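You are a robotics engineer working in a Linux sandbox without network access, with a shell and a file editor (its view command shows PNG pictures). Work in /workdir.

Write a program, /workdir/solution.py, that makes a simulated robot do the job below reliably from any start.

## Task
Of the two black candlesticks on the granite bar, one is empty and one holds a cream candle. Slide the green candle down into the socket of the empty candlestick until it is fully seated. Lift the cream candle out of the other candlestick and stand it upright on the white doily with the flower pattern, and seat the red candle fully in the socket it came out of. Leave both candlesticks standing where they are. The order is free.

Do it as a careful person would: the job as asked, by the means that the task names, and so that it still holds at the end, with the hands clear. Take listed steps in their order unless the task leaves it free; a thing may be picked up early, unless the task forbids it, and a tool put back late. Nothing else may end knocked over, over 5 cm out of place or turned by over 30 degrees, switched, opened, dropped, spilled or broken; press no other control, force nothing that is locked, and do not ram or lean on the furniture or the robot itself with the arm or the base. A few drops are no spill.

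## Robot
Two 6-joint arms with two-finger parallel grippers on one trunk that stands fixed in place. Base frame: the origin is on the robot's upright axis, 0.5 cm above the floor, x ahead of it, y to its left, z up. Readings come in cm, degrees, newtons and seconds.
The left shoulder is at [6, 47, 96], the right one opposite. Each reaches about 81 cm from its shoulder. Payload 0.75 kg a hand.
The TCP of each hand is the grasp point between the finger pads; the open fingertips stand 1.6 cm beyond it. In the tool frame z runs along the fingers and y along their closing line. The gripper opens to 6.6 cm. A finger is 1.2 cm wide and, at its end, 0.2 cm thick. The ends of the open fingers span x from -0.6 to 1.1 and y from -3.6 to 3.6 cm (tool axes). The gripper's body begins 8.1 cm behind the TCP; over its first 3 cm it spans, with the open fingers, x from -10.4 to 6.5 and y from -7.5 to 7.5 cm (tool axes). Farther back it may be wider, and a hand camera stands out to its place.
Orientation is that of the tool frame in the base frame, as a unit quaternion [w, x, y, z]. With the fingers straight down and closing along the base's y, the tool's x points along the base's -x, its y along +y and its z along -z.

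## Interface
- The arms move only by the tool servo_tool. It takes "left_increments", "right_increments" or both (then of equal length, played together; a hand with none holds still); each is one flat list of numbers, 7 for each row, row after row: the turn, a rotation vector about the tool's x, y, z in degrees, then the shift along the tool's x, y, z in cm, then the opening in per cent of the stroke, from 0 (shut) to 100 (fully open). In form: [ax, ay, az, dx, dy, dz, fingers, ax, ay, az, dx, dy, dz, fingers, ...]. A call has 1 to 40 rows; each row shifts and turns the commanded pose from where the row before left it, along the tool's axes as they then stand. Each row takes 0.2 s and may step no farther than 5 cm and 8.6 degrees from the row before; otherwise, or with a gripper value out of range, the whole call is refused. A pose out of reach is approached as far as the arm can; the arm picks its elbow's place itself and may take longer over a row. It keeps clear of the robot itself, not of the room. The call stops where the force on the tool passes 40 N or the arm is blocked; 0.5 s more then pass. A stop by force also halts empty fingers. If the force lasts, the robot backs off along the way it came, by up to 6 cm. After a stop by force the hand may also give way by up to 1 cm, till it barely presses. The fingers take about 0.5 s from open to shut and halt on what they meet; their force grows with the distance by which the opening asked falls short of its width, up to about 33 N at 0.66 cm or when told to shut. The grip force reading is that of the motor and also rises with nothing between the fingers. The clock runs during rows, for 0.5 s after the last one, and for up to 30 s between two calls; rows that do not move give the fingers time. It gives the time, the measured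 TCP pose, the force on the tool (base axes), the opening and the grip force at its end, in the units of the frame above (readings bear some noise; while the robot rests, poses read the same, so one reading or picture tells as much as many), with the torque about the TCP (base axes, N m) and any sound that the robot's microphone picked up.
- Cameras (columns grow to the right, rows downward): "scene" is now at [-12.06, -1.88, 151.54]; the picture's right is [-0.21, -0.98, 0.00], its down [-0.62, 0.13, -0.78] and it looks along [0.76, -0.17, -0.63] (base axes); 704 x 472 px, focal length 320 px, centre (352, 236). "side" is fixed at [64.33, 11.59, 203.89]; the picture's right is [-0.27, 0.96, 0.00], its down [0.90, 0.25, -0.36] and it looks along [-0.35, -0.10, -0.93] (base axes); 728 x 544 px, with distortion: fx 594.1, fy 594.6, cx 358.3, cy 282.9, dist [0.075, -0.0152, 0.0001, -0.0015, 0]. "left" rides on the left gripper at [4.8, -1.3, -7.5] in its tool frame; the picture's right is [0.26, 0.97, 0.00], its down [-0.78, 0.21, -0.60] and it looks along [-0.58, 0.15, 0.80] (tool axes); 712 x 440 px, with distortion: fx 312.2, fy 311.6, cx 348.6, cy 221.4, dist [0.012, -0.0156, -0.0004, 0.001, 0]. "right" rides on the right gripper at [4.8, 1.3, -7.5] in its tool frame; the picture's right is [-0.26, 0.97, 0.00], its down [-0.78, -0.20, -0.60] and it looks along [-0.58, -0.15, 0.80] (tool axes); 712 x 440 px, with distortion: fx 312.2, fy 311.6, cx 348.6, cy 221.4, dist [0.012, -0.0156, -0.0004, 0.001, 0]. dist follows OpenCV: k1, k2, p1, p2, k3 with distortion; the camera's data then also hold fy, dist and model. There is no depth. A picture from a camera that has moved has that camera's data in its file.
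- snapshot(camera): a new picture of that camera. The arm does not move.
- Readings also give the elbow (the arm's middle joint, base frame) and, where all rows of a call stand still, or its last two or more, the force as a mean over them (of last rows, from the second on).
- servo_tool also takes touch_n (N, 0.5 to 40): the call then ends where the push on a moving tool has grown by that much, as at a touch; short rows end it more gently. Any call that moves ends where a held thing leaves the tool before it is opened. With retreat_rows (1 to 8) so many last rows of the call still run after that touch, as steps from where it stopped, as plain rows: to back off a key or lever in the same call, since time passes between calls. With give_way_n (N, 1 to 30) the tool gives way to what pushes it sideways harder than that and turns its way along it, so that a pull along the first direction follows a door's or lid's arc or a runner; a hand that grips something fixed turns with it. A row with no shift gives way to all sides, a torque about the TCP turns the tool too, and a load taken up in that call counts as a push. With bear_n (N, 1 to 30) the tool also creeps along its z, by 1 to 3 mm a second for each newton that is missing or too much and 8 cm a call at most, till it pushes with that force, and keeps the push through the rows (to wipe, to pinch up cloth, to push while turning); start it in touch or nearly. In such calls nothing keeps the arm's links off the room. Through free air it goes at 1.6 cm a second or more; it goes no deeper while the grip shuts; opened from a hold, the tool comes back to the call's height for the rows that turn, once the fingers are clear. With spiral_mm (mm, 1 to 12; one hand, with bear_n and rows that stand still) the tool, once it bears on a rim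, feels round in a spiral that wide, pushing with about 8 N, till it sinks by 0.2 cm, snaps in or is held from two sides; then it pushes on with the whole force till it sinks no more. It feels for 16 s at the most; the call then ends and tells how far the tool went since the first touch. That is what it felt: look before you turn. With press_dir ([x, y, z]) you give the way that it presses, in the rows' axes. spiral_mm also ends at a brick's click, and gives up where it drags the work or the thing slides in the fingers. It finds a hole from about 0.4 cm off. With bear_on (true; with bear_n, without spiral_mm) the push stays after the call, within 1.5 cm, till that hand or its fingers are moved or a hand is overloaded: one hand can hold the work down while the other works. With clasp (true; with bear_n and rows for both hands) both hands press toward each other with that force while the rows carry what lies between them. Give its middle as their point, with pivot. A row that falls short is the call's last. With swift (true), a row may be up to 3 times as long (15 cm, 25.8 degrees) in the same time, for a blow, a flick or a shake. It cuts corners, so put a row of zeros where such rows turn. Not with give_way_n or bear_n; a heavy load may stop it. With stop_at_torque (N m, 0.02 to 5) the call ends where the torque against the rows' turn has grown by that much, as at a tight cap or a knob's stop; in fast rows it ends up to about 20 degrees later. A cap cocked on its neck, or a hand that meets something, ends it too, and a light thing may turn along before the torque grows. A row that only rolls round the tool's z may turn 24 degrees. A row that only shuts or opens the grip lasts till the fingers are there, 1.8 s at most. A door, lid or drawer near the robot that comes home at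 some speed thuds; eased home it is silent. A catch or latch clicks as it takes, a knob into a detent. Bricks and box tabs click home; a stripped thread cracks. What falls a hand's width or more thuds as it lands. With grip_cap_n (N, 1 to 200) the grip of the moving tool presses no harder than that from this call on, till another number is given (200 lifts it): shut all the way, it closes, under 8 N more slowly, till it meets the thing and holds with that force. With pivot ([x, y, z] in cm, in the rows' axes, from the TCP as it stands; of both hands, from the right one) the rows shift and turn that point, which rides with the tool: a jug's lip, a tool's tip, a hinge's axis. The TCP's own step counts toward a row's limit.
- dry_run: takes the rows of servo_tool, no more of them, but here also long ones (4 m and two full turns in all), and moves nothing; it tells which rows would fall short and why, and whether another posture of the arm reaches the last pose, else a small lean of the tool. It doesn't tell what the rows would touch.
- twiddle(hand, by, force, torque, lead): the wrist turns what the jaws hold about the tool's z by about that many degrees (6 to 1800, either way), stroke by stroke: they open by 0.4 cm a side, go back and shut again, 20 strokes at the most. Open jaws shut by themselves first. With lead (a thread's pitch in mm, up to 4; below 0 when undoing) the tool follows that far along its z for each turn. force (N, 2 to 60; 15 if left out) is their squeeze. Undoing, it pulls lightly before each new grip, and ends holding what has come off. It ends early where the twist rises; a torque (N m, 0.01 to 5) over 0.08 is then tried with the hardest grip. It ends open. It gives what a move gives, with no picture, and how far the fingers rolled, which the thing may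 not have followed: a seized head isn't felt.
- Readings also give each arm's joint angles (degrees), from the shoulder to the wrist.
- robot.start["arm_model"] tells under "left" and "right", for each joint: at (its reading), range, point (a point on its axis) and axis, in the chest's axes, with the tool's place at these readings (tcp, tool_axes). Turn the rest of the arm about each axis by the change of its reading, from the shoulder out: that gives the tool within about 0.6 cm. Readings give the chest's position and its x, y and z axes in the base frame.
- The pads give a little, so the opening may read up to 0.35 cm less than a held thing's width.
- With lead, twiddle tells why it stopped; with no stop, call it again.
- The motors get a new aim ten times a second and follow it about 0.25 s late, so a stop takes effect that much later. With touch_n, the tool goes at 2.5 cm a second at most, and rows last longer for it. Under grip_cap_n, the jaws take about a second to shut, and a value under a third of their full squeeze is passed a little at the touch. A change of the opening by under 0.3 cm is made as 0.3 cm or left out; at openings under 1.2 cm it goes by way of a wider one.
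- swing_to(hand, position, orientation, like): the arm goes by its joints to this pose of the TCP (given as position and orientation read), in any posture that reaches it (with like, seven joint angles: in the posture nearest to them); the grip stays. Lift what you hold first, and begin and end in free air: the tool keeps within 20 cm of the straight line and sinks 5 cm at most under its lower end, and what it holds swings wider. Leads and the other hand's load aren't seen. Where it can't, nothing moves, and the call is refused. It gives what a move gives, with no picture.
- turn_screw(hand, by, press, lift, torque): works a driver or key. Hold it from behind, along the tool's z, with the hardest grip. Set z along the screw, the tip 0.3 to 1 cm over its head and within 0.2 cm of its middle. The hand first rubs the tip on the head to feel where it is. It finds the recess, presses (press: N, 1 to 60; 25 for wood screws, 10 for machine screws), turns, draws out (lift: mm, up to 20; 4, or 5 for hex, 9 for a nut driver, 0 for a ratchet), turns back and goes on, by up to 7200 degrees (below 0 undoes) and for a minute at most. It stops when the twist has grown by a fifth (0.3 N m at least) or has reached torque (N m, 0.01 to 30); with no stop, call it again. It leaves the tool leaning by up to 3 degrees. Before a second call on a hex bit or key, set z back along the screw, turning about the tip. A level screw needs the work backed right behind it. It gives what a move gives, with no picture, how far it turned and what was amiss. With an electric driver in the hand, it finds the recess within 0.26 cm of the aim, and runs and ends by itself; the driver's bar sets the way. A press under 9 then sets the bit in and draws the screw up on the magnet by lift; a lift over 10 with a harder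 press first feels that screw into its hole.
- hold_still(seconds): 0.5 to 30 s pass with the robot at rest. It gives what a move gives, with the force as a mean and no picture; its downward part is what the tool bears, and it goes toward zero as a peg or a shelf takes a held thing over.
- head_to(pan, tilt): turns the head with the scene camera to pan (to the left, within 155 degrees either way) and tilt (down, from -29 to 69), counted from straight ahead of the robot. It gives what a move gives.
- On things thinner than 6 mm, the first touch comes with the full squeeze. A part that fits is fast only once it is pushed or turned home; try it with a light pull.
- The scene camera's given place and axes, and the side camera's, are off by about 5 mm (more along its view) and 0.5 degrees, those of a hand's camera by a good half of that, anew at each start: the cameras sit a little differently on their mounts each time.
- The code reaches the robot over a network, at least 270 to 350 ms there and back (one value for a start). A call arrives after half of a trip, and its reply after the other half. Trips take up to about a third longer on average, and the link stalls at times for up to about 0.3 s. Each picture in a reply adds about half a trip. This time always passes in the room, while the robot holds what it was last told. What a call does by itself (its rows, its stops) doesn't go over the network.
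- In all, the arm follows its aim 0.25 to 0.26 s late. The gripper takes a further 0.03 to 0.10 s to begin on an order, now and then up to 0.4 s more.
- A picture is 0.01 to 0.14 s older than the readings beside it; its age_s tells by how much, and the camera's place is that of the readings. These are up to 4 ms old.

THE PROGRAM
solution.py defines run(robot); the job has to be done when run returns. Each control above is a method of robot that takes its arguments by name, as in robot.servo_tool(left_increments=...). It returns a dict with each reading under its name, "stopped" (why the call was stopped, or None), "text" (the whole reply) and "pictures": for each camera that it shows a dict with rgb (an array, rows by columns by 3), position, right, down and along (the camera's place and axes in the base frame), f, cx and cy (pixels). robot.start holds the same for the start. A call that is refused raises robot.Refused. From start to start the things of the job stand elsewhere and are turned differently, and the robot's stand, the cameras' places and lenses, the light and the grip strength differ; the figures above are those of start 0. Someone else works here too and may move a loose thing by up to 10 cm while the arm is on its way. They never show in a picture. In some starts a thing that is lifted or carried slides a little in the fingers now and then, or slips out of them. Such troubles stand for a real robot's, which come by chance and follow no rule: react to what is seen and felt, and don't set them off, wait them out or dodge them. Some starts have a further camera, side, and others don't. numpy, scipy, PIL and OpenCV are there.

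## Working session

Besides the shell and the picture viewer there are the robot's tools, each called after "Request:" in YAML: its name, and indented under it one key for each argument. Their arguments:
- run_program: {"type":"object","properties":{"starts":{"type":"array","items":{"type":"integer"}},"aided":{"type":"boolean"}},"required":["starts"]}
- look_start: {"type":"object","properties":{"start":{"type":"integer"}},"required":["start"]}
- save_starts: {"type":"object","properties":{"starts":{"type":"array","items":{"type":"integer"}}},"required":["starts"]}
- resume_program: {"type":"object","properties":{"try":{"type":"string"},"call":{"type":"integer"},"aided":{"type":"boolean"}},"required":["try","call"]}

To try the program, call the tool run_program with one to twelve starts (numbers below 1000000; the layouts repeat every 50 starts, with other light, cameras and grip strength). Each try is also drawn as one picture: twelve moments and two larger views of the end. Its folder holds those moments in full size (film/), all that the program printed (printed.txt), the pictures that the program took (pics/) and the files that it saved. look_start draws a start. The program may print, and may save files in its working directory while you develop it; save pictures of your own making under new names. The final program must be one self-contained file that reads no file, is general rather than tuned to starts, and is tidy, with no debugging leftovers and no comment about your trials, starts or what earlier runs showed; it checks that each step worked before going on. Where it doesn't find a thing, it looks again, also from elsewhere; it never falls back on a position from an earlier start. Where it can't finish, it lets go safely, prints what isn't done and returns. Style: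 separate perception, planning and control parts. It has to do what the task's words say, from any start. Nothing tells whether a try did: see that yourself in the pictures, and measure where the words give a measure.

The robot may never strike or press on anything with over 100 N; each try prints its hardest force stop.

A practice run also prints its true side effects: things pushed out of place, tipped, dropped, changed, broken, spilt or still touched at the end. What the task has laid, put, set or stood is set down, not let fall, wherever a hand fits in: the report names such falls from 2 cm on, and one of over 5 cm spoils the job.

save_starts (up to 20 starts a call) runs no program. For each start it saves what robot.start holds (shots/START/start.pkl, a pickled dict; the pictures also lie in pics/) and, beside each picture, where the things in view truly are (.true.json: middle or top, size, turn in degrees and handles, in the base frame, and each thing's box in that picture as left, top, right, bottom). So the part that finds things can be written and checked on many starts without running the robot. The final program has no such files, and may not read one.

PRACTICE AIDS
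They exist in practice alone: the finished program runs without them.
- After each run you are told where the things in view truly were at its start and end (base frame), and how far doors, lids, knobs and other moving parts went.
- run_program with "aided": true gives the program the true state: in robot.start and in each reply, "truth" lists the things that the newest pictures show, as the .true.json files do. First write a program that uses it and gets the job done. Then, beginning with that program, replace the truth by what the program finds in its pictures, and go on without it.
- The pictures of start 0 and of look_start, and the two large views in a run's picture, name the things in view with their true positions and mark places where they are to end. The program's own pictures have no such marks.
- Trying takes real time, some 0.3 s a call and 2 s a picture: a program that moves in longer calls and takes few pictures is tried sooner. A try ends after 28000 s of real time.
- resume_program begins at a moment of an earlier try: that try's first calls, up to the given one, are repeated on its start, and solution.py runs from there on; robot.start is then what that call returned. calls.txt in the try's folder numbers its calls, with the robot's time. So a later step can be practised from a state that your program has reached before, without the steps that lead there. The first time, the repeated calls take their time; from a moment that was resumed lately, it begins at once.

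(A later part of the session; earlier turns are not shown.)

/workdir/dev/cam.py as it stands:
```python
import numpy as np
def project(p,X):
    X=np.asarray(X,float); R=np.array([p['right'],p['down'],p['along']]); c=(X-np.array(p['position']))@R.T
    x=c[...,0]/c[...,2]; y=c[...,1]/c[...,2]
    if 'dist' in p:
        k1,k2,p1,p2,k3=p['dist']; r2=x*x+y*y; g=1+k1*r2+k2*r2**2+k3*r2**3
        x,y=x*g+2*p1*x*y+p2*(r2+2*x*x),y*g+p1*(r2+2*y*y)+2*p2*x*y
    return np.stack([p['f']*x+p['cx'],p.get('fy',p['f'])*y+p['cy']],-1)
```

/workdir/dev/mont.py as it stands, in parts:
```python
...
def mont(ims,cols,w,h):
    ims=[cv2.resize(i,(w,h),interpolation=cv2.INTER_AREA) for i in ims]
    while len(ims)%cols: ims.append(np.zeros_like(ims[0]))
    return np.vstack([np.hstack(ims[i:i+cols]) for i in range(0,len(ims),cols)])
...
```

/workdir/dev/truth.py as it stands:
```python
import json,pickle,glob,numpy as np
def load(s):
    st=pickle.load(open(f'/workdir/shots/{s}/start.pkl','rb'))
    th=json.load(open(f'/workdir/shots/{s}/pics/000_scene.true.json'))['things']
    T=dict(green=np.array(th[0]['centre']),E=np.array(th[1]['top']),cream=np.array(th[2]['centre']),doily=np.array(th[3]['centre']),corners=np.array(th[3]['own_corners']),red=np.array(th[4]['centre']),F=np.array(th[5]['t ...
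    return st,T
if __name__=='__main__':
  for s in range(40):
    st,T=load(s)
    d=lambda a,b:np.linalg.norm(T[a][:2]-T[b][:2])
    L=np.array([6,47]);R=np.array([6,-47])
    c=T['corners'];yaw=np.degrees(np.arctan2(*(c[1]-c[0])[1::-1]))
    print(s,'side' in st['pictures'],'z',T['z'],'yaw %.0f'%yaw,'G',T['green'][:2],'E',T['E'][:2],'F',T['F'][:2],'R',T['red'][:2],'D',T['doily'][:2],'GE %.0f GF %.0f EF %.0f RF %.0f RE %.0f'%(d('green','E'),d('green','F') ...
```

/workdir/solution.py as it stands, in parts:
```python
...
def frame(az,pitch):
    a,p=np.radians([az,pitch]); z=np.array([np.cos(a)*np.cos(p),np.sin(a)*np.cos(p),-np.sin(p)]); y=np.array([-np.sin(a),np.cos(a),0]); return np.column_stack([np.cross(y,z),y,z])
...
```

```bash
cd /workdir; ls -R runs/003_start0 | head -40; cut -c1-330 runs/003_start0/printed.txt | head -120; cat runs/003_start0/calls.txt | cut -c1-150 | tail -8
```

```text
runs/003_start0:
calls.txt
film
film.png
log.pkl
pics
printed.txt
solution.py

runs/003_start0/film:
00_0s.png
01_6s.png
02_6s.png
03_12s.png
04_17s.png
05_22s.png
06_22s.png
07_27s.png
08_33s.png
09_36s.png
10_36s.png
11_38s.png

runs/003_start0/pics:
000_left.json
000_left.png
000_right.json
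000_right.png
000_scene.json
000_scene.png
000_side.json
000_side.png
038_left.json
038_left.png
039_scene.json
039_scene.png
040_side.json
040_side.png
<class 'list'> [{'name': 'votive candle', 'centre': [38.5, 12.2, 89.2], 'size': [5.4, 5.4, 5.5], 'yaw': -164.0, 'tilt': 0, 'foot_top_z': [86.5, 92.0]}, {'name': 'candlestick socket', 'top': [52.7, 11.6, 111.6], 'size': [6.0, 6.0], 'yaw': 58.0}, {'name': 'votive candle', 'centre': [36.3, -10.7, 114.4], 'size': [5.4, 5.4, 5.5], 'y
still clock 0.9 asked [0. 0. 0.] went [0. 0. 0.] rot err [0. 0. 0.] None [] F [0.4, -1.5, -1.5] q [-0.2, -19.3, 0.0, 91.0, 0.0, 108.9, -0.2] real 1.1
still clock 2.0 asked [0. 0. 0.] went [0. 0. 0.] rot err [0. 0. 0.] None [] F [-1.0, -0.4, -0.8] q [-0.2, -19.3, 0.0, 91.0, 0.0, 108.9, -0.2] real 1.2
still clock 3.0 asked [0. 0. 0.] went [0. 0. 0.] rot err [0. 0. 0.] None [] F [-1.1, -1.5, -1.9] q [-0.2, -19.3, 0.0, 91.0, 0.0, 108.9, -0.2] real 1.3
clock: 3.0
left_position: [30.01, 47.08, 115.73]
left_orientation: [-0.004, 0.0, 1.0, 0.0]
left_wrist_force: [-1.1, -1.5, -1.9]
left_mean force: [-0.73, -1.02, -1.39]
left_wrist_torque: [0.09, -0.28, 0.06]
left_grip_width: 6.61
left_finger_force: 0.0
left_joint angles: [-0.2, -19.3, 0.0, 91.0, 0.0, 108.9, -0.2]
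left_elbow: [1.7, 47.01, 126.29]
right_position: [30.05, -46.98, 115.79]
right_orientation: [-0.004, 0.002, 1.0, 0.001]
right_wrist_force: [-1.2, -1.8, -1.0]
right_mean force: [-0.88, -1.05, -1.45]
right_wrist_torque: [0.08, -0.32, 0.06]
right_grip_width: 6.61
right_finger_force: 0.1
right_joint angles: [0.0, -19.2, 0.0, 90.9, 0.1, 108.9, 0.1]
right_elbow: [1.7, -47.0, 126.3]
left joints allow a turn about the tool's z of: [170.0, -170.0]
chest position: [0.0, -0.0, 96.0]
chest axes: [[1.0, 0.0, 0.0], [0.0, 1.0, 0.0], [0.0, 0.0, 1.0]]
head pan, tilt: [-12.3, 39.1]
dict_keys(['stopped', 'text', 'clock', 'left_position', 'left_orientation', 'left_wrist_force', 'left_mean force', 'left_wrist_torque', 'left_grip_width', 'left_finger_force', 'left_joint angles', 'left_elbow', 'right_position', 'right_orientation', 'right_wrist_force', 'right_mean force', 'right_wrist_torque', 'right_grip_width
big clock 6.3 asked [ -2.01 -15.08   2.27] went [ -1.99 -15.21   2.14] rot err [0.35 0.31 0.06] None [] F [7.4, -1.0, 10.0] q [33.9, -44.9, 0.0, 116.7, 0.9, 58.8, -1.3] real 4.2
still clock 7.3 asked [0. 0. 0.] went [-0.04 -0.05 -0.03] rot err [-0.02  0.12 -0.16] None [] F [7.2, -1.0, 10.1] q [34.1, -44.9, 0.0, 116.7, 0.8, 58.7, -1.1] real 1.4
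still clock 8.4 asked [0. 0. 0.] went [0. 0. 0.] rot err [0. 0. 0.] None [] F [8.0, -1.6, 9.9] q [34.1, -44.9, 0.0, 116.7, 0.8, 58.7, -1.1] real 1.3
still clock 9.4 asked [0. 0. 0.] went [0. 0. 0.] rot err [0. 0. 0.] None [] F [7.1, 0.0, 9.8] q [34.1, -44.9, 0.0, 116.7, 0.8, 58.7, -1.1] real 1.3
small clock 10.4 asked [0.1 0.  0. ] went [ 0.03 -0.01  0.02] rot err [-0.   -0.16 -0.12] None [] F [3.0, -5.8, 9.6] q [34.0, -44.9, 0.0, 116.7, 0.9, 58.6, -1.4] real 1.2
small clock 11.5 asked [0.1 0.  0. ] went [0.16 0.15 0.05] rot err [-0.08 -0.24 -0.  ] None [] F [0.4, -4.5, 5.5] q [33.1, -44.9, 0.0, 116.7, 1.7, 58.4, -2.4] real 1.1
small clock 12.6 asked [0.1 0.  0. ] went [0.01 0.01 0.01] rot err [-0.05  0.01  0.1 ] None [] F [-2.7, -2.1, 1.8] q [33.0, -44.9, 0.0, 116.7, 1.8, 58.4, -2.4] real 1.3
small clock 13.7 asked [-0.1  0.   0. ] went [0.01 0.   0.  ] rot err [0. 0. 0.] None [] F [0.6, -0.5, 2.6] q [33.0, -44.9, 0.0, 116.7, 1.8, 58.4, -2.5] real 1.1
small clock 14.8 asked [-0.1  0.   0. ] went [0.   0.01 0.  ] rot err [-0.06 -0.04  0.14] None [] F [4.3, 1.2, 3.1] q [33.0, -44.9, 0.0, 116.7, 1.7, 58.4, -2.4] real 1.1
small clock 15.8 asked [-0.1  0.   0. ] went [-0.06 -0.1   0.  ] rot err [ 0.03  0.1  -0.01] None [] F [4.8, 0.6, 3.3] q [33.6, -44.9, 0.0, 116.7, 1.2, 58.4, -1.7] real 1.1
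small clock 16.9 asked [0.  0.2 0. ] went [0.06 0.06 0.  ] rot err [ 0.   -0.16 -0.12] None [] F [4.0, -6.0, 5.4] q [33.0, -44.9, 0.0, 116.7, 1.7, 58.4, -2.4] real 1.1
small clock 17.9 asked [0.  0.2 0. ] went [-0.05  0.21  0.05] rot err [ 0.03  0.1  -0.01] None [] F [5.2, -7.3, 7.4] q [32.2, -45.1, 0.0, 116.7, 2.5, 58.6, -3.3] real 1.4
small clock 18.9 asked [0.  0.2 0. ] went [0.03 0.22 0.03] rot err [0.11 0.01 0.08] None [] F [5.4, -6.9, 6.6] q [31.4, -45.3, 0.0, 116.8, 3.2, 58.8, -4.3] real 1.2
small clock 20.0 asked [ 0.  -0.2  0. ] went [-0.05  0.    0.  ] rot err [-0.15  0.05  0.05] None [] F [5.1, 0.6, 4.9] q [31.6, -45.3, 0.0, 116.7, 3.0, 58.9, -3.9] real 1.2
small clock 21.0 asked [ 0.  -0.2  0. ] went [-0.09 -0.17  0.01] rot err [0. 0. 0.] None [] F [4.7, 0.9, 7.7] q [32.5, -45.3, 0.0, 116.7, 2.3, 58.8, -2.9] real 1.2
small clock 22.1 asked [ 0.  -0.2  0. ] went [-0.06 -0.11  0.03] rot err [-0.14 -0.11 -0.06] None [] F [1.6, 2.2, 5.4] q [33.2, -45.4, 0.0, 116.7, 1.5, 58.7, -2.0] real 1.4
small clock 23.2 asked [0.  0.  0.2] went [-0.05 -0.05 -0.02] rot err [ 0.24 -0.08 -0.01] None [] F [-1.6, 0.6, -3.8] q [33.8, -45.4, 0.0, 116.7, 0.8, 58.7, -1.4] real 1.6
small clock 24.3 asked [0.  0.  0.2] went [-0.06  0.05  0.03] rot err [0.1  0.13 0.16] None [] F [-4.4, 1.7, -11.2] q [33.8, -45.4, 0.0, 116.5, 0.8, 59.2, -1.4] real 1.3
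small clock 25.3 asked [0.  0.  0.2] went [-0.04 -0.02  0.25] rot err [-0.05  0.02 -0.15] None [] F [-2.5, 6.2, -12.5] q [33.9, -45.4, 0.0, 116.2, 0.8, 59.4, -1.4] real 1.2
small clock 26.4 asked [ 0.   0.  -0.2] went [-0.01 -0.01  0.01] rot err [0. 0. 0.] None [] F [-1.3, 4.8, -8.2] q [33.9, -45.4, 0.0, 116.2, 0.7, 59.4, -1.3] real 1.2
small clock 27.4 asked [ 0.   0.  -0.2] went [-0.01 -0.02  0.  ] rot err [0. 0. 0.] None [] F [1.4, 3.2, 3.4] q [34.0, -45.4, 0.0, 116.2, 0.7, 59.4, -1.2] real 1.2
small clock 28.4 asked [ 0.   0.  -0.2] went [ 0.07  0.   -0.16] rot err [ 0.05 -0.18  0.03] None [] F [1.8, -2.2, 8.3] q [33.9, -45.4, 0.0, 116.5, 0.8, 59.0, -1.4] real 1.3
small clock 29.5 asked [1. 0. 0.] went [ 0.79  0.05 -0.22] rot err [ 0.05 -0.01 -0.1 ] None [] F [-4.8, 0.2, -1.8] q [31.6, -44.3, 0.0, 116.5, 2.8, 58.0, -4.1] real 1.2
small clock 30.6 asked [-1.  0.  0.] went [-0.39 -0.18  0.02] rot err [-0.05  0.17  0.22] None [] F [8.5, -3.1, 8.4] q [33.3, -44.7, 0.0, 116.6, 1.3, 58.4, -1.9] real 1.1
small clock 31.6 asked [0. 1. 0.] went [-0.05  0.9   0.04] rot err [ 0.12  0.07 -0.21] None [] F [5.4, -6.5, 9.2] q [29.5, -45.6, 0.0, 116.8, 4.6, 59.3, -6.3] real 1.3
small clock 32.7 asked [ 0. -1.  0.] went [-0.36 -0.61  0.09] rot err [-0.35 -0.27  0.26] None [] F [-1.8, 5.1, 0.8] q [33.2, -45.7, 0.0, 116.8, 1.3, 58.9, -2.0] real 1.3
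small clock 33.8 asked [0. 0. 1.] went [-0.04  0.03  0.59] rot err [ 0.12  0.07 -0.21] None [] F [-4.6, 5.8, -11.4] q [33.3, -45.3, 0.0, 115.4, 1.2, 60.0, -1.9] real 1.4
small clock 34.8 asked [ 0.  0. -1.] went [ 0.17 -0.11 -0.56] rot err [0. 0. 0.] None [] F [0.8, -1.1, 8.5] q [33.4, -45.3, 0.0, 116.5, 1.2, 58.9, -1.9] real 1.2
taken
dict_keys(['stopped', 'text', 'taken', 'truth', 'pictures'])
{'stopped': None, 'text': 'left hand would fall short: row 2 (row 2: joint 2 at its end (1 is at the shoulder); short by 18.1 cm and 0.0 degrees; no clear posture reaches the last pose from here)', 'left hand would fall short': 'row 2 (row 2: joint 2 at its end (1 is at the shoulder); short by 18.1 cm and 0.0 degrees; no clear p
clock: 38.2
left_position: [27.99, 32.11, 118.07]
left_orientation: [0.403, 0.274, 0.864, -0.125]
left_wrist_force: [1.3, -1.7, 9.5]
left_wrist_torque: [0.26, 0.31, 0.03]
left_grip_width: 6.61
left_finger_force: 0.1
left_joint angles: [33.4, -45.3, 0.0, 116.6, 1.2, 58.8, -1.9]
left_elbow: [-8.3, 56.39, 121.29]
right_position: [30.05, -46.97, 115.79]
right_orientation: [-0.004, 0.002, 1.0, 0.001]
right_wrist_force: [-0.8, -1.1, -1.4]
right_wrist_torque: [0.04, -0.3, 0.01]
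right_grip_width: 6.61
right_finger_force: 0.1
right_joint angles: [0.0, -19.2, 0.0, 90.9, 0.1, 108.9, 0.1]
right_elbow: [1.7, -47.0, 126.3]
chest position: [0.0, -0.0, 96.0]
chest axes: [[1.0, 0.0, 0.0], [0.0, 1.0, 0.0], [0.0, 0.0, 1.0]]
head pan, tilt: [0.0, 40.0] []
29 32.7 s servo_tool
30 33.8 s servo_tool
31 34.8 s servo_tool
32 35.1 s snapshot
33 35.7 s snapshot
34 36.2 s snapshot
35 36.7 s dry_run
36 38.2 s head_to
```

```bash
cd /workdir; python3 - <<'E'
import cv2,numpy as np
d='runs/003_start0/pics/'
a=[cv2.imread(d+n) for n in ['038_left.png','039_scene.png','040_side.png']]+[cv2.imread('runs/003_start0/film/11_38s.png')]
print(a[3].shape)
import sys; sys.path.insert(0,'dev'); from mont import mont
cv2.imwrite('dev/m.png',mont(a,2,712,480))
E
```

```text
(400, 640, 3)
```

View /workdir/dev/m.png

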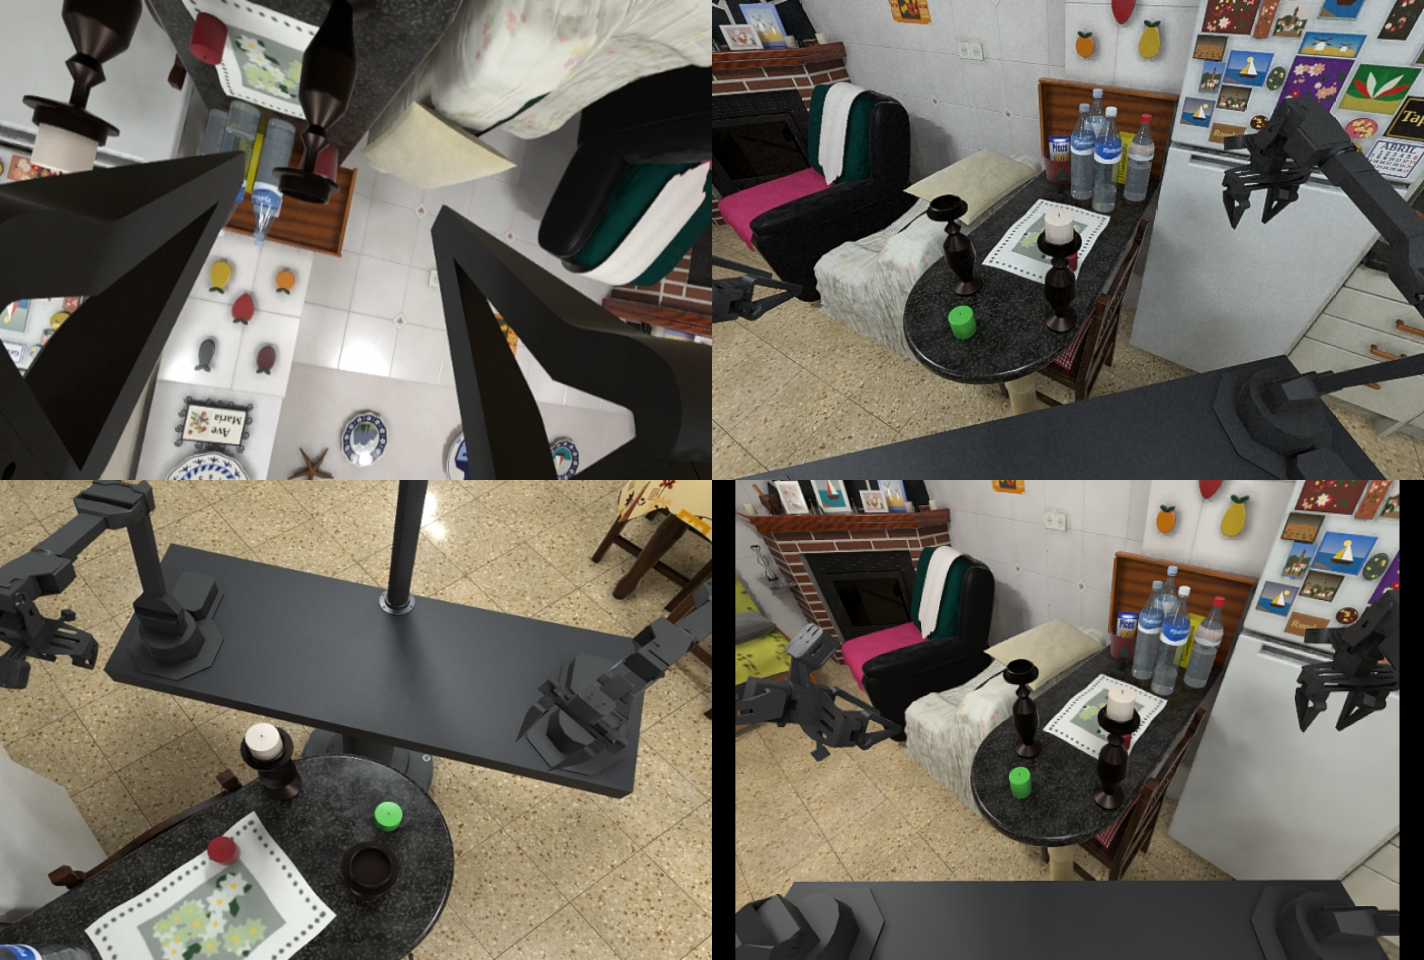

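View /workdir/runs/003_start0/film.png

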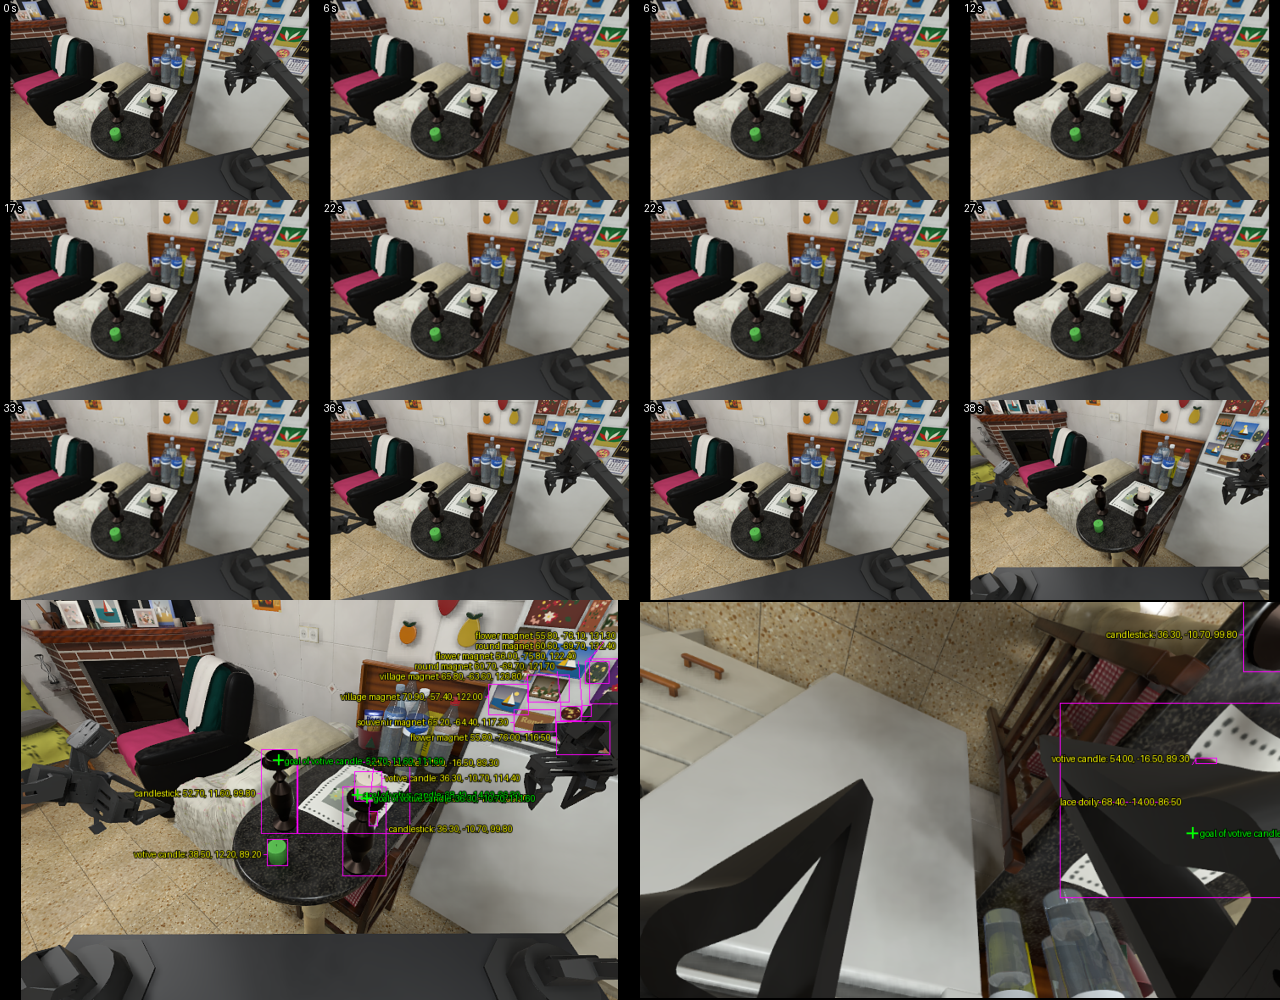

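```bash
cd /workdir; cat > dev/kin.py <<'E'
import numpy as np
from scipy.spatial.transform import Rotation as Rot
L1,L2,L3,OFF=30.585,30.0,19.974,np.radians(11.227)
def Rz(a): return Rot.from_euler('z',a).as_matrix()
def Ry(a): return Rot.from_euler('y',a).as_matrix()
def ik(S,p,R):
    w=p-L3*R[:,2]-S; q1=np.arctan2(w[1],w[0]); r=np.hypot(*w[:2]); d=np.hypot(r,w[2])
    a=np.arctan2(r,w[2]); up=a-np.arccos((L1**2+d*d-L2**2)/(2*L1*d)); fo=a+np.arccos((L2**2+d*d-L1**2)/(2*L2*d))
    M=(Rz(q1)@Ry(fo)).T@R
    return np.array([q1,up-OFF,fo-up+OFF,np.arctan2(M[1,2],M[0,2]),np.arccos(M[2,2]),np.arctan2(M[2,1],-M[2,0])])
def pose(r,h):
    q=r[h+'_orientation']; return np.array(r[h+'_position']),Rot.from_quat([q[1],q[2],q[3],q[0]]).as_matrix()
E
python3 - <<'E'
import sys; sys.path.insert(0,'dev'); sys.path.insert(0,'.')
from kin import *; import pickle; from solution import frame
np.set_printoptions(precision=2,suppress=True,linewidth=200)
L=pickle.load(open('runs/003_start0/log.pkl','rb')); S=np.array([6,47,96.])
pc,Rc=pose(L[0][1],'left')
ds=[[.1,0,0]]*3+[[-.1,0,0]]*3+[[0,.2,0]]*3+[[0,-.2,0]]*3+[[0,0,.2]]*3+[[0,0,-.2]]*3+[[1,0,0],[-1,0,0],[0,1,0],[0,-1,0],[0,0,1],[0,0,-1]]
for t,r in L:
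    if t in('snap',): continue
    if t=='big': pc,Rc=np.array([28,32,118.]),frame(-35,40)
    if t=='small': pc=pc+ds.pop(0)
    p,R=pose(r,'left'); q=np.degrees(ik(S,p,R)); qc=np.degrees(ik(S,pc,Rc))
    print(t,pc-p,qc-q,r['left_wrist_force'],q)
E
```

```text
start [0. 0. 0.] [0. 0. 0. 0. 0. 0.] [0.0, 0.1, -0.2] [  0.19 -19.33  91.02   0.   108.77   0.19]
still [0. 0. 0.] [0. 0. 0. 0. 0. 0.] [0.4, -1.5, -1.5] [  0.19 -19.33  91.02   0.   108.77   0.19]
still [0. 0. 0.] [0. 0. 0. 0. 0. 0.] [-1.0, -0.4, -0.8] [  0.19 -19.33  91.02   0.   108.77   0.19]
still [0. 0. 0.] [0. 0. 0. 0. 0. 0.] [-1.1, -1.5, -1.9] [  0.19 -19.33  91.02   0.   108.77   0.19]
big [-0.02  0.13  0.13] [ 0.7  -0.34  0.12 -0.77 -0.21  0.8 ] [7.4, -1.0, 10.0] [-34.02 -44.94 116.7   -0.74  58.69   1.07]
still [0.02 0.18 0.16] [ 0.71 -0.36  0.11 -0.57 -0.26  0.67] [7.2, -1.0, 10.1] [-34.03 -44.92 116.71  -0.93  58.75   1.2 ]
still [0.02 0.18 0.16] [ 0.71 -0.36  0.11 -0.57 -0.26  0.67] [8.0, -1.6, 9.9] [-34.03 -44.92 116.71  -0.93  58.75   1.2 ]
still [0.02 0.18 0.16] [ 0.71 -0.36  0.11 -0.57 -0.26  0.67] [7.1, 0.0, 9.8] [-34.03 -44.92 116.71  -0.93  58.75   1.2 ]
small [0.09 0.19 0.14] [ 0.89 -0.2   0.02 -0.7  -0.2   0.71] [3.0, -5.8, 9.6] [-33.94 -44.92 116.74  -1.05  58.59   1.47]
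small [0.03 0.04 0.09] [ 0.18 -0.03 -0.08 -0.11 -0.04 -0.12] [0.4, -4.5, 5.5] [-32.95 -44.94 116.78  -1.89  58.35   2.6 ]
small [0.12 0.03 0.08] [ 0.46  0.12 -0.13 -0.42 -0.12  0.32] [-2.7, -2.1, 1.8] [-32.96 -44.94 116.77  -1.83  58.35   2.46]
small [0.01 0.03 0.08] [ 0.16 -0.05 -0.06 -0.15 -0.03 -0.01] [0.6, -0.5, 2.6] [-32.94 -44.92 116.76  -1.85  58.34   2.49]
small [-0.09  0.02  0.08] [ 0.   -0.15 -0.06 -0.11  0.14 -0.02] [4.3, 1.2, 3.1] [-33.05 -44.98 116.82  -1.64  58.26   2.19]
small [-0.13  0.12  0.08] [ 0.26 -0.37  0.08 -0.3   0.12  0.26] [4.8, 0.6, 3.3] [-33.58 -44.91 116.74  -1.2   58.36   1.61]
small [-0.19  0.26  0.08] [ 0.64 -0.53  0.07 -0.61  0.43  0.51] [4.0, -6.0, 5.4] [-33.11 -44.95 116.83  -1.66  58.2    2.3 ]
small [-0.14  0.25  0.03] [ 0.71 -0.53  0.23 -0.64  0.19  0.59] [5.2, -7.3, 7.4] [-32.31 -45.15 116.75  -2.4   58.59   3.18]
small [-0.17  0.23  0.  ] [ 0.78 -0.61  0.36 -0.84  0.08  0.72] [5.4, -6.9, 6.6] [-31.5  -45.26 116.69  -2.99  58.87   4.02]
small [-0.12  0.03  0.  ] [-0.07 -0.32  0.22 -0.02 -0.08 -0.1 ] [5.1, 0.6, 4.9] [-31.53 -45.36 116.76  -3.02  58.86   3.86]
small [-0.03  0.   -0.01] [ 0.04 -0.15  0.17 -0.12 -0.19  0.02] [4.7, 0.9, 7.7] [-32.51 -45.33 116.73  -2.15  58.82   2.79]
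small [ 0.03 -0.09 -0.04] [-0.34  0.11  0.04  0.32 -0.16 -0.44] [1.6, 2.2, 5.4] [-32.99 -45.4  116.79  -1.83  58.64   2.31]
small [ 0.08 -0.04  0.18] [ 0.29  0.23 -0.42 -0.41  0.12  0.15] [-1.6, 0.6, -3.8] [-33.61 -45.39 116.78  -1.09  58.69   1.71]
small [ 0.14 -0.09  0.35] [ 0.48  0.39 -0.74 -0.73  0.12  0.53] [-4.4, 1.7, -11.2] [-33.8  -45.42 116.65  -0.76  59.02   1.32]
small [ 0.18 -0.07  0.3 ] [ 0.42  0.41 -0.65 -0.51  0.03  0.32] [-2.5, 6.2, -12.5] [-33.74 -45.32 116.11  -0.98  59.43   1.52]
small [ 0.19 -0.06  0.09] [ 0.49  0.28 -0.17 -0.58 -0.31  0.41] [-1.3, 4.8, -8.2] [-33.81 -45.31 116.09  -0.92  59.45   1.44]
small [ 0.2  -0.04 -0.11] [ 0.6   0.15  0.28 -0.68 -0.64  0.54] [1.4, 3.2, 3.4] [-33.93 -45.31 116.09  -0.82  59.45   1.31]
small [ 0.13 -0.04 -0.15] [ 0.61  0.09  0.32 -0.82 -0.5   0.53] [1.8, -2.2, 8.3] [-33.93 -45.37 116.5   -0.68  58.98   1.34]
small [ 0.34 -0.09  0.07] [ 0.79  0.6  -0.33 -0.95 -0.34  0.63] [-4.8, 0.2, -1.8] [-31.52 -44.32 116.51  -2.92  58.01   4.18]
small [-0.27  0.09  0.05] [ 0.09 -0.61  0.27 -0.39  0.11  0.11] [8.5, -3.1, 8.4] [-33.42 -44.67 116.55  -1.11  58.37   1.76]
small [-0.22  0.19  0.01] [ 0.6  -0.72  0.46 -0.72 -0.03  0.4 ] [5.4, -6.5, 9.2] [-29.49 -45.51 116.74  -4.72  59.35   6.32]
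small [ 0.14 -0.2  -0.08] [-0.01  0.4  -0.03 -0.29 -0.32  0.09] [-1.8, 5.1, 0.8] [-33.32 -45.69 116.85  -1.21  58.8    1.78]
small [ 0.18 -0.23  0.33] [-0.24  0.68 -0.9   0.06  0.14 -0.44] [-4.6, 5.8, -11.4] [-33.08 -45.32 115.44  -1.54  59.98   2.26]
small [ 0.01 -0.12 -0.11] [-0.25  0.03  0.25  0.06 -0.36 -0.43] [0.8, -1.1, 8.5] [-33.08 -45.31 116.57  -1.57  58.84   2.3 ]
head [ 0.01 -0.11 -0.07] [-0.2   0.04  0.16  0.02 -0.28 -0.39] [1.3, -1.7, 9.5] [-33.12 -45.32 116.66  -1.53  58.76   2.25]
```

```bash
cd /workdir; python3 - <<'E'
import sys; sys.path.insert(0,'dev')
from truth import *; from kin import *; import cv2
out=[]
for h in ['left','right']:
    ims=[load(s)[0]['pictures'][h]['rgb'] for s in range(40)]
    out.append(np.mean(ims,0)[:,:,::-1])
    st=load(3)[0]; p=st['pictures'][h]; m=st['arm_model'][h]; R=np.array(m['tool_axes']).T; t=np.array(m['tcp'])+st['chest position']
    A=[];B=[]
    for s in range(40):
        st=load(s)[0]; p=st['pictures'][h]; t,R=pose(st,h)
        A.append(R.T@(p['position']-t)); B.append(R.T@np.array([p['right'],p['down'],p['along']]).T)
    print(np.mean(A,0),np.std(A,0)); print(np.mean(B,0).T.round(4))
im=cv2.imread('runs/003_start0/pics/038_left.png')
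g=lambda a:(255*(a/255.)**.5).astype(np.uint8)
big=cv2.resize(g(im),None,fx=2,fy=2,interpolation=cv2.INTER_CUBIC)
cv2.imwrite('dev/m.png',np.vstack([big,np.hstack([g(o) for o in out])]))
E
```

```text
[ 4.78171769 -1.30921776 -7.46683655] [0.03920642 0.01674202 0.03855914]
[[ 2.559e-01  9.667e-01 -2.000e-04]
 [-7.759e-01  2.053e-01 -5.965e-01]
 [-5.766e-01  1.528e-01  8.026e-01]]
[ 4.68079208  1.22295744 -7.51709999] [0.01550093 0.0138995  0.01673249]
[[-2.560e-01  9.667e-01  1.000e-04]
 [-7.758e-01 -2.054e-01 -5.966e-01]
 [-5.767e-01 -1.528e-01  8.025e-01]]
```

View /workdir/dev/m.png

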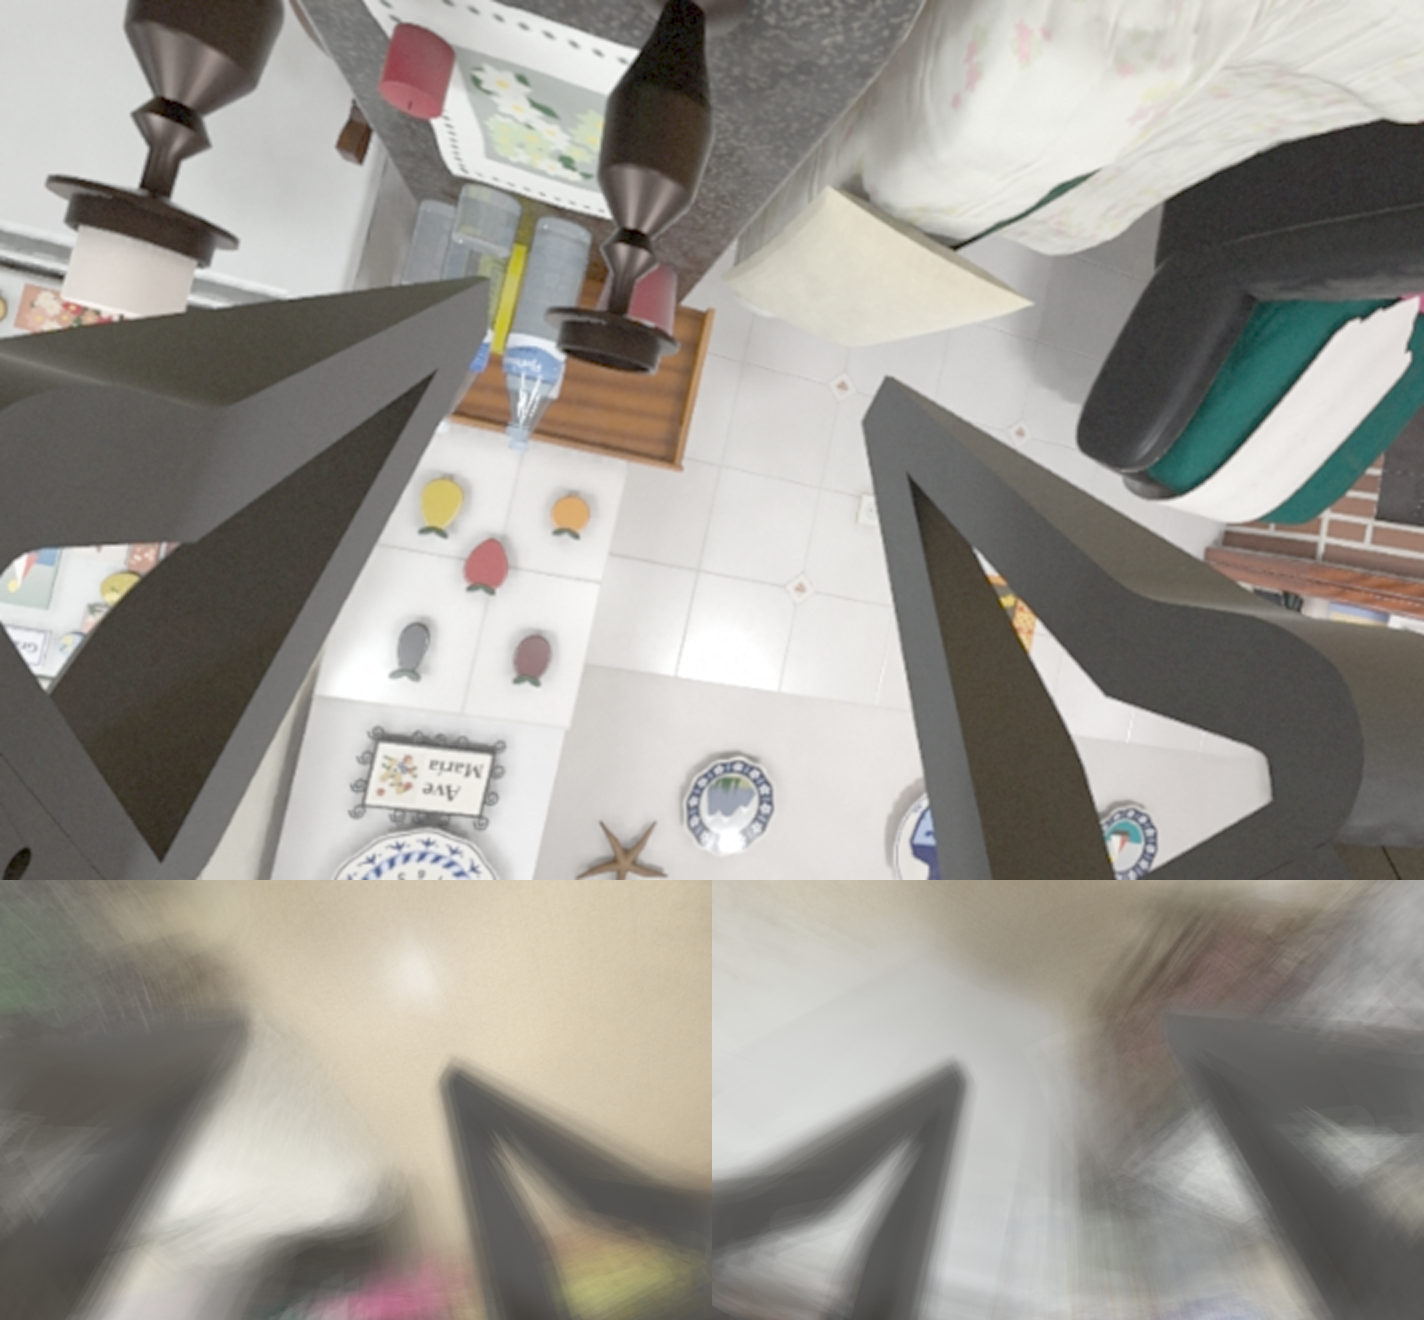

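```bash
cd /workdir; python3 - <<'E'
import sys; sys.path.insert(0,'dev')
from truth import *; import cv2
np.set_printoptions(precision=2,suppress=True,linewidth=200)
Rc=np.array([[.2559,.9667,0],[-.7759,.2053,-.5965],[-.5766,.1528,.8026]]); c=np.array([4.78,-1.31,-7.47])
K=np.array([[312.2,0,348.6],[0,311.6,221.4],[0,0,1]]); D=np.array([0.012,-0.0156,-0.0004,0.001,0])
def bp(pts,y):
    u=cv2.undistortPoints((np.array(pts,float)/2).reshape(-1,1,2),K,D).reshape(-1,2); d=np.c_[u,np.ones(len(u))]@Rc
    return c+d*((y-c[1])/d[:,1])[:,None]
print(bp([(888,376),(863,422),(935,880),(1140,597),(1280,620),(1360,740)],3.3))
print(bp([(488,280),(487,330),(190,880),(228,408),(60,392)],-3.3))
# top-down mosaics in the doily frame at several heights, to find the chair posts
from cam import project
rows=[]
for dz in [0,6]:
  ims=[]
  for s in [2,3,5,7]:
    st,T=load(s); cc=T['corners']; ex=(cc[1]-cc[0]); ex[2]=0; ex/=np.linalg.norm(ex); ey=np.array([-ex[1],ex[0],0])
    X,Y=np.meshgrid(np.arange(-55,35,.2),np.arange(35,-45,-.2))
    P=T['doily']+X[...,None]*ex+Y[...,None]*ey+[0,0,dz]
    uv=project(st['pictures']['side'],P).astype(np.float32)
    im=cv2.remap(st['pictures']['side']['rgb'][:,:,::-1].copy(),uv[...,0],uv[...,1],1)
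    for x in range(-50,35,10): cv2.line(im,(int((x+55)*5),0),(int((x+55)*5),400),(0,255,255),1)
    for y in range(-40,35,10): cv2.line(im,(0,int((35-y)*5)),(450,int((35-y)*5)),(0,255,255),1)
    ims.append(im)
  rows.append(np.hstack(ims))
cv2.imwrite('dev/m.png',np.vstack(rows))
E
```

```text
[[ 0.28  3.3   1.91]
 [-0.75  3.3   1.96]
 [-2.33  3.3  -4.8 ]
 [ 1.73  3.3  -4.06]
 [ 2.47  3.3  -4.85]
 [ 2.36  3.3  -5.63]]
[[ 0.7  -3.3   1.03]
 [-0.18 -3.3   1.17]
 [-0.59 -3.3  -5.95]
 [ 2.31 -3.3  -4.63]
 [ 2.98 -3.3  -5.5 ]]
```

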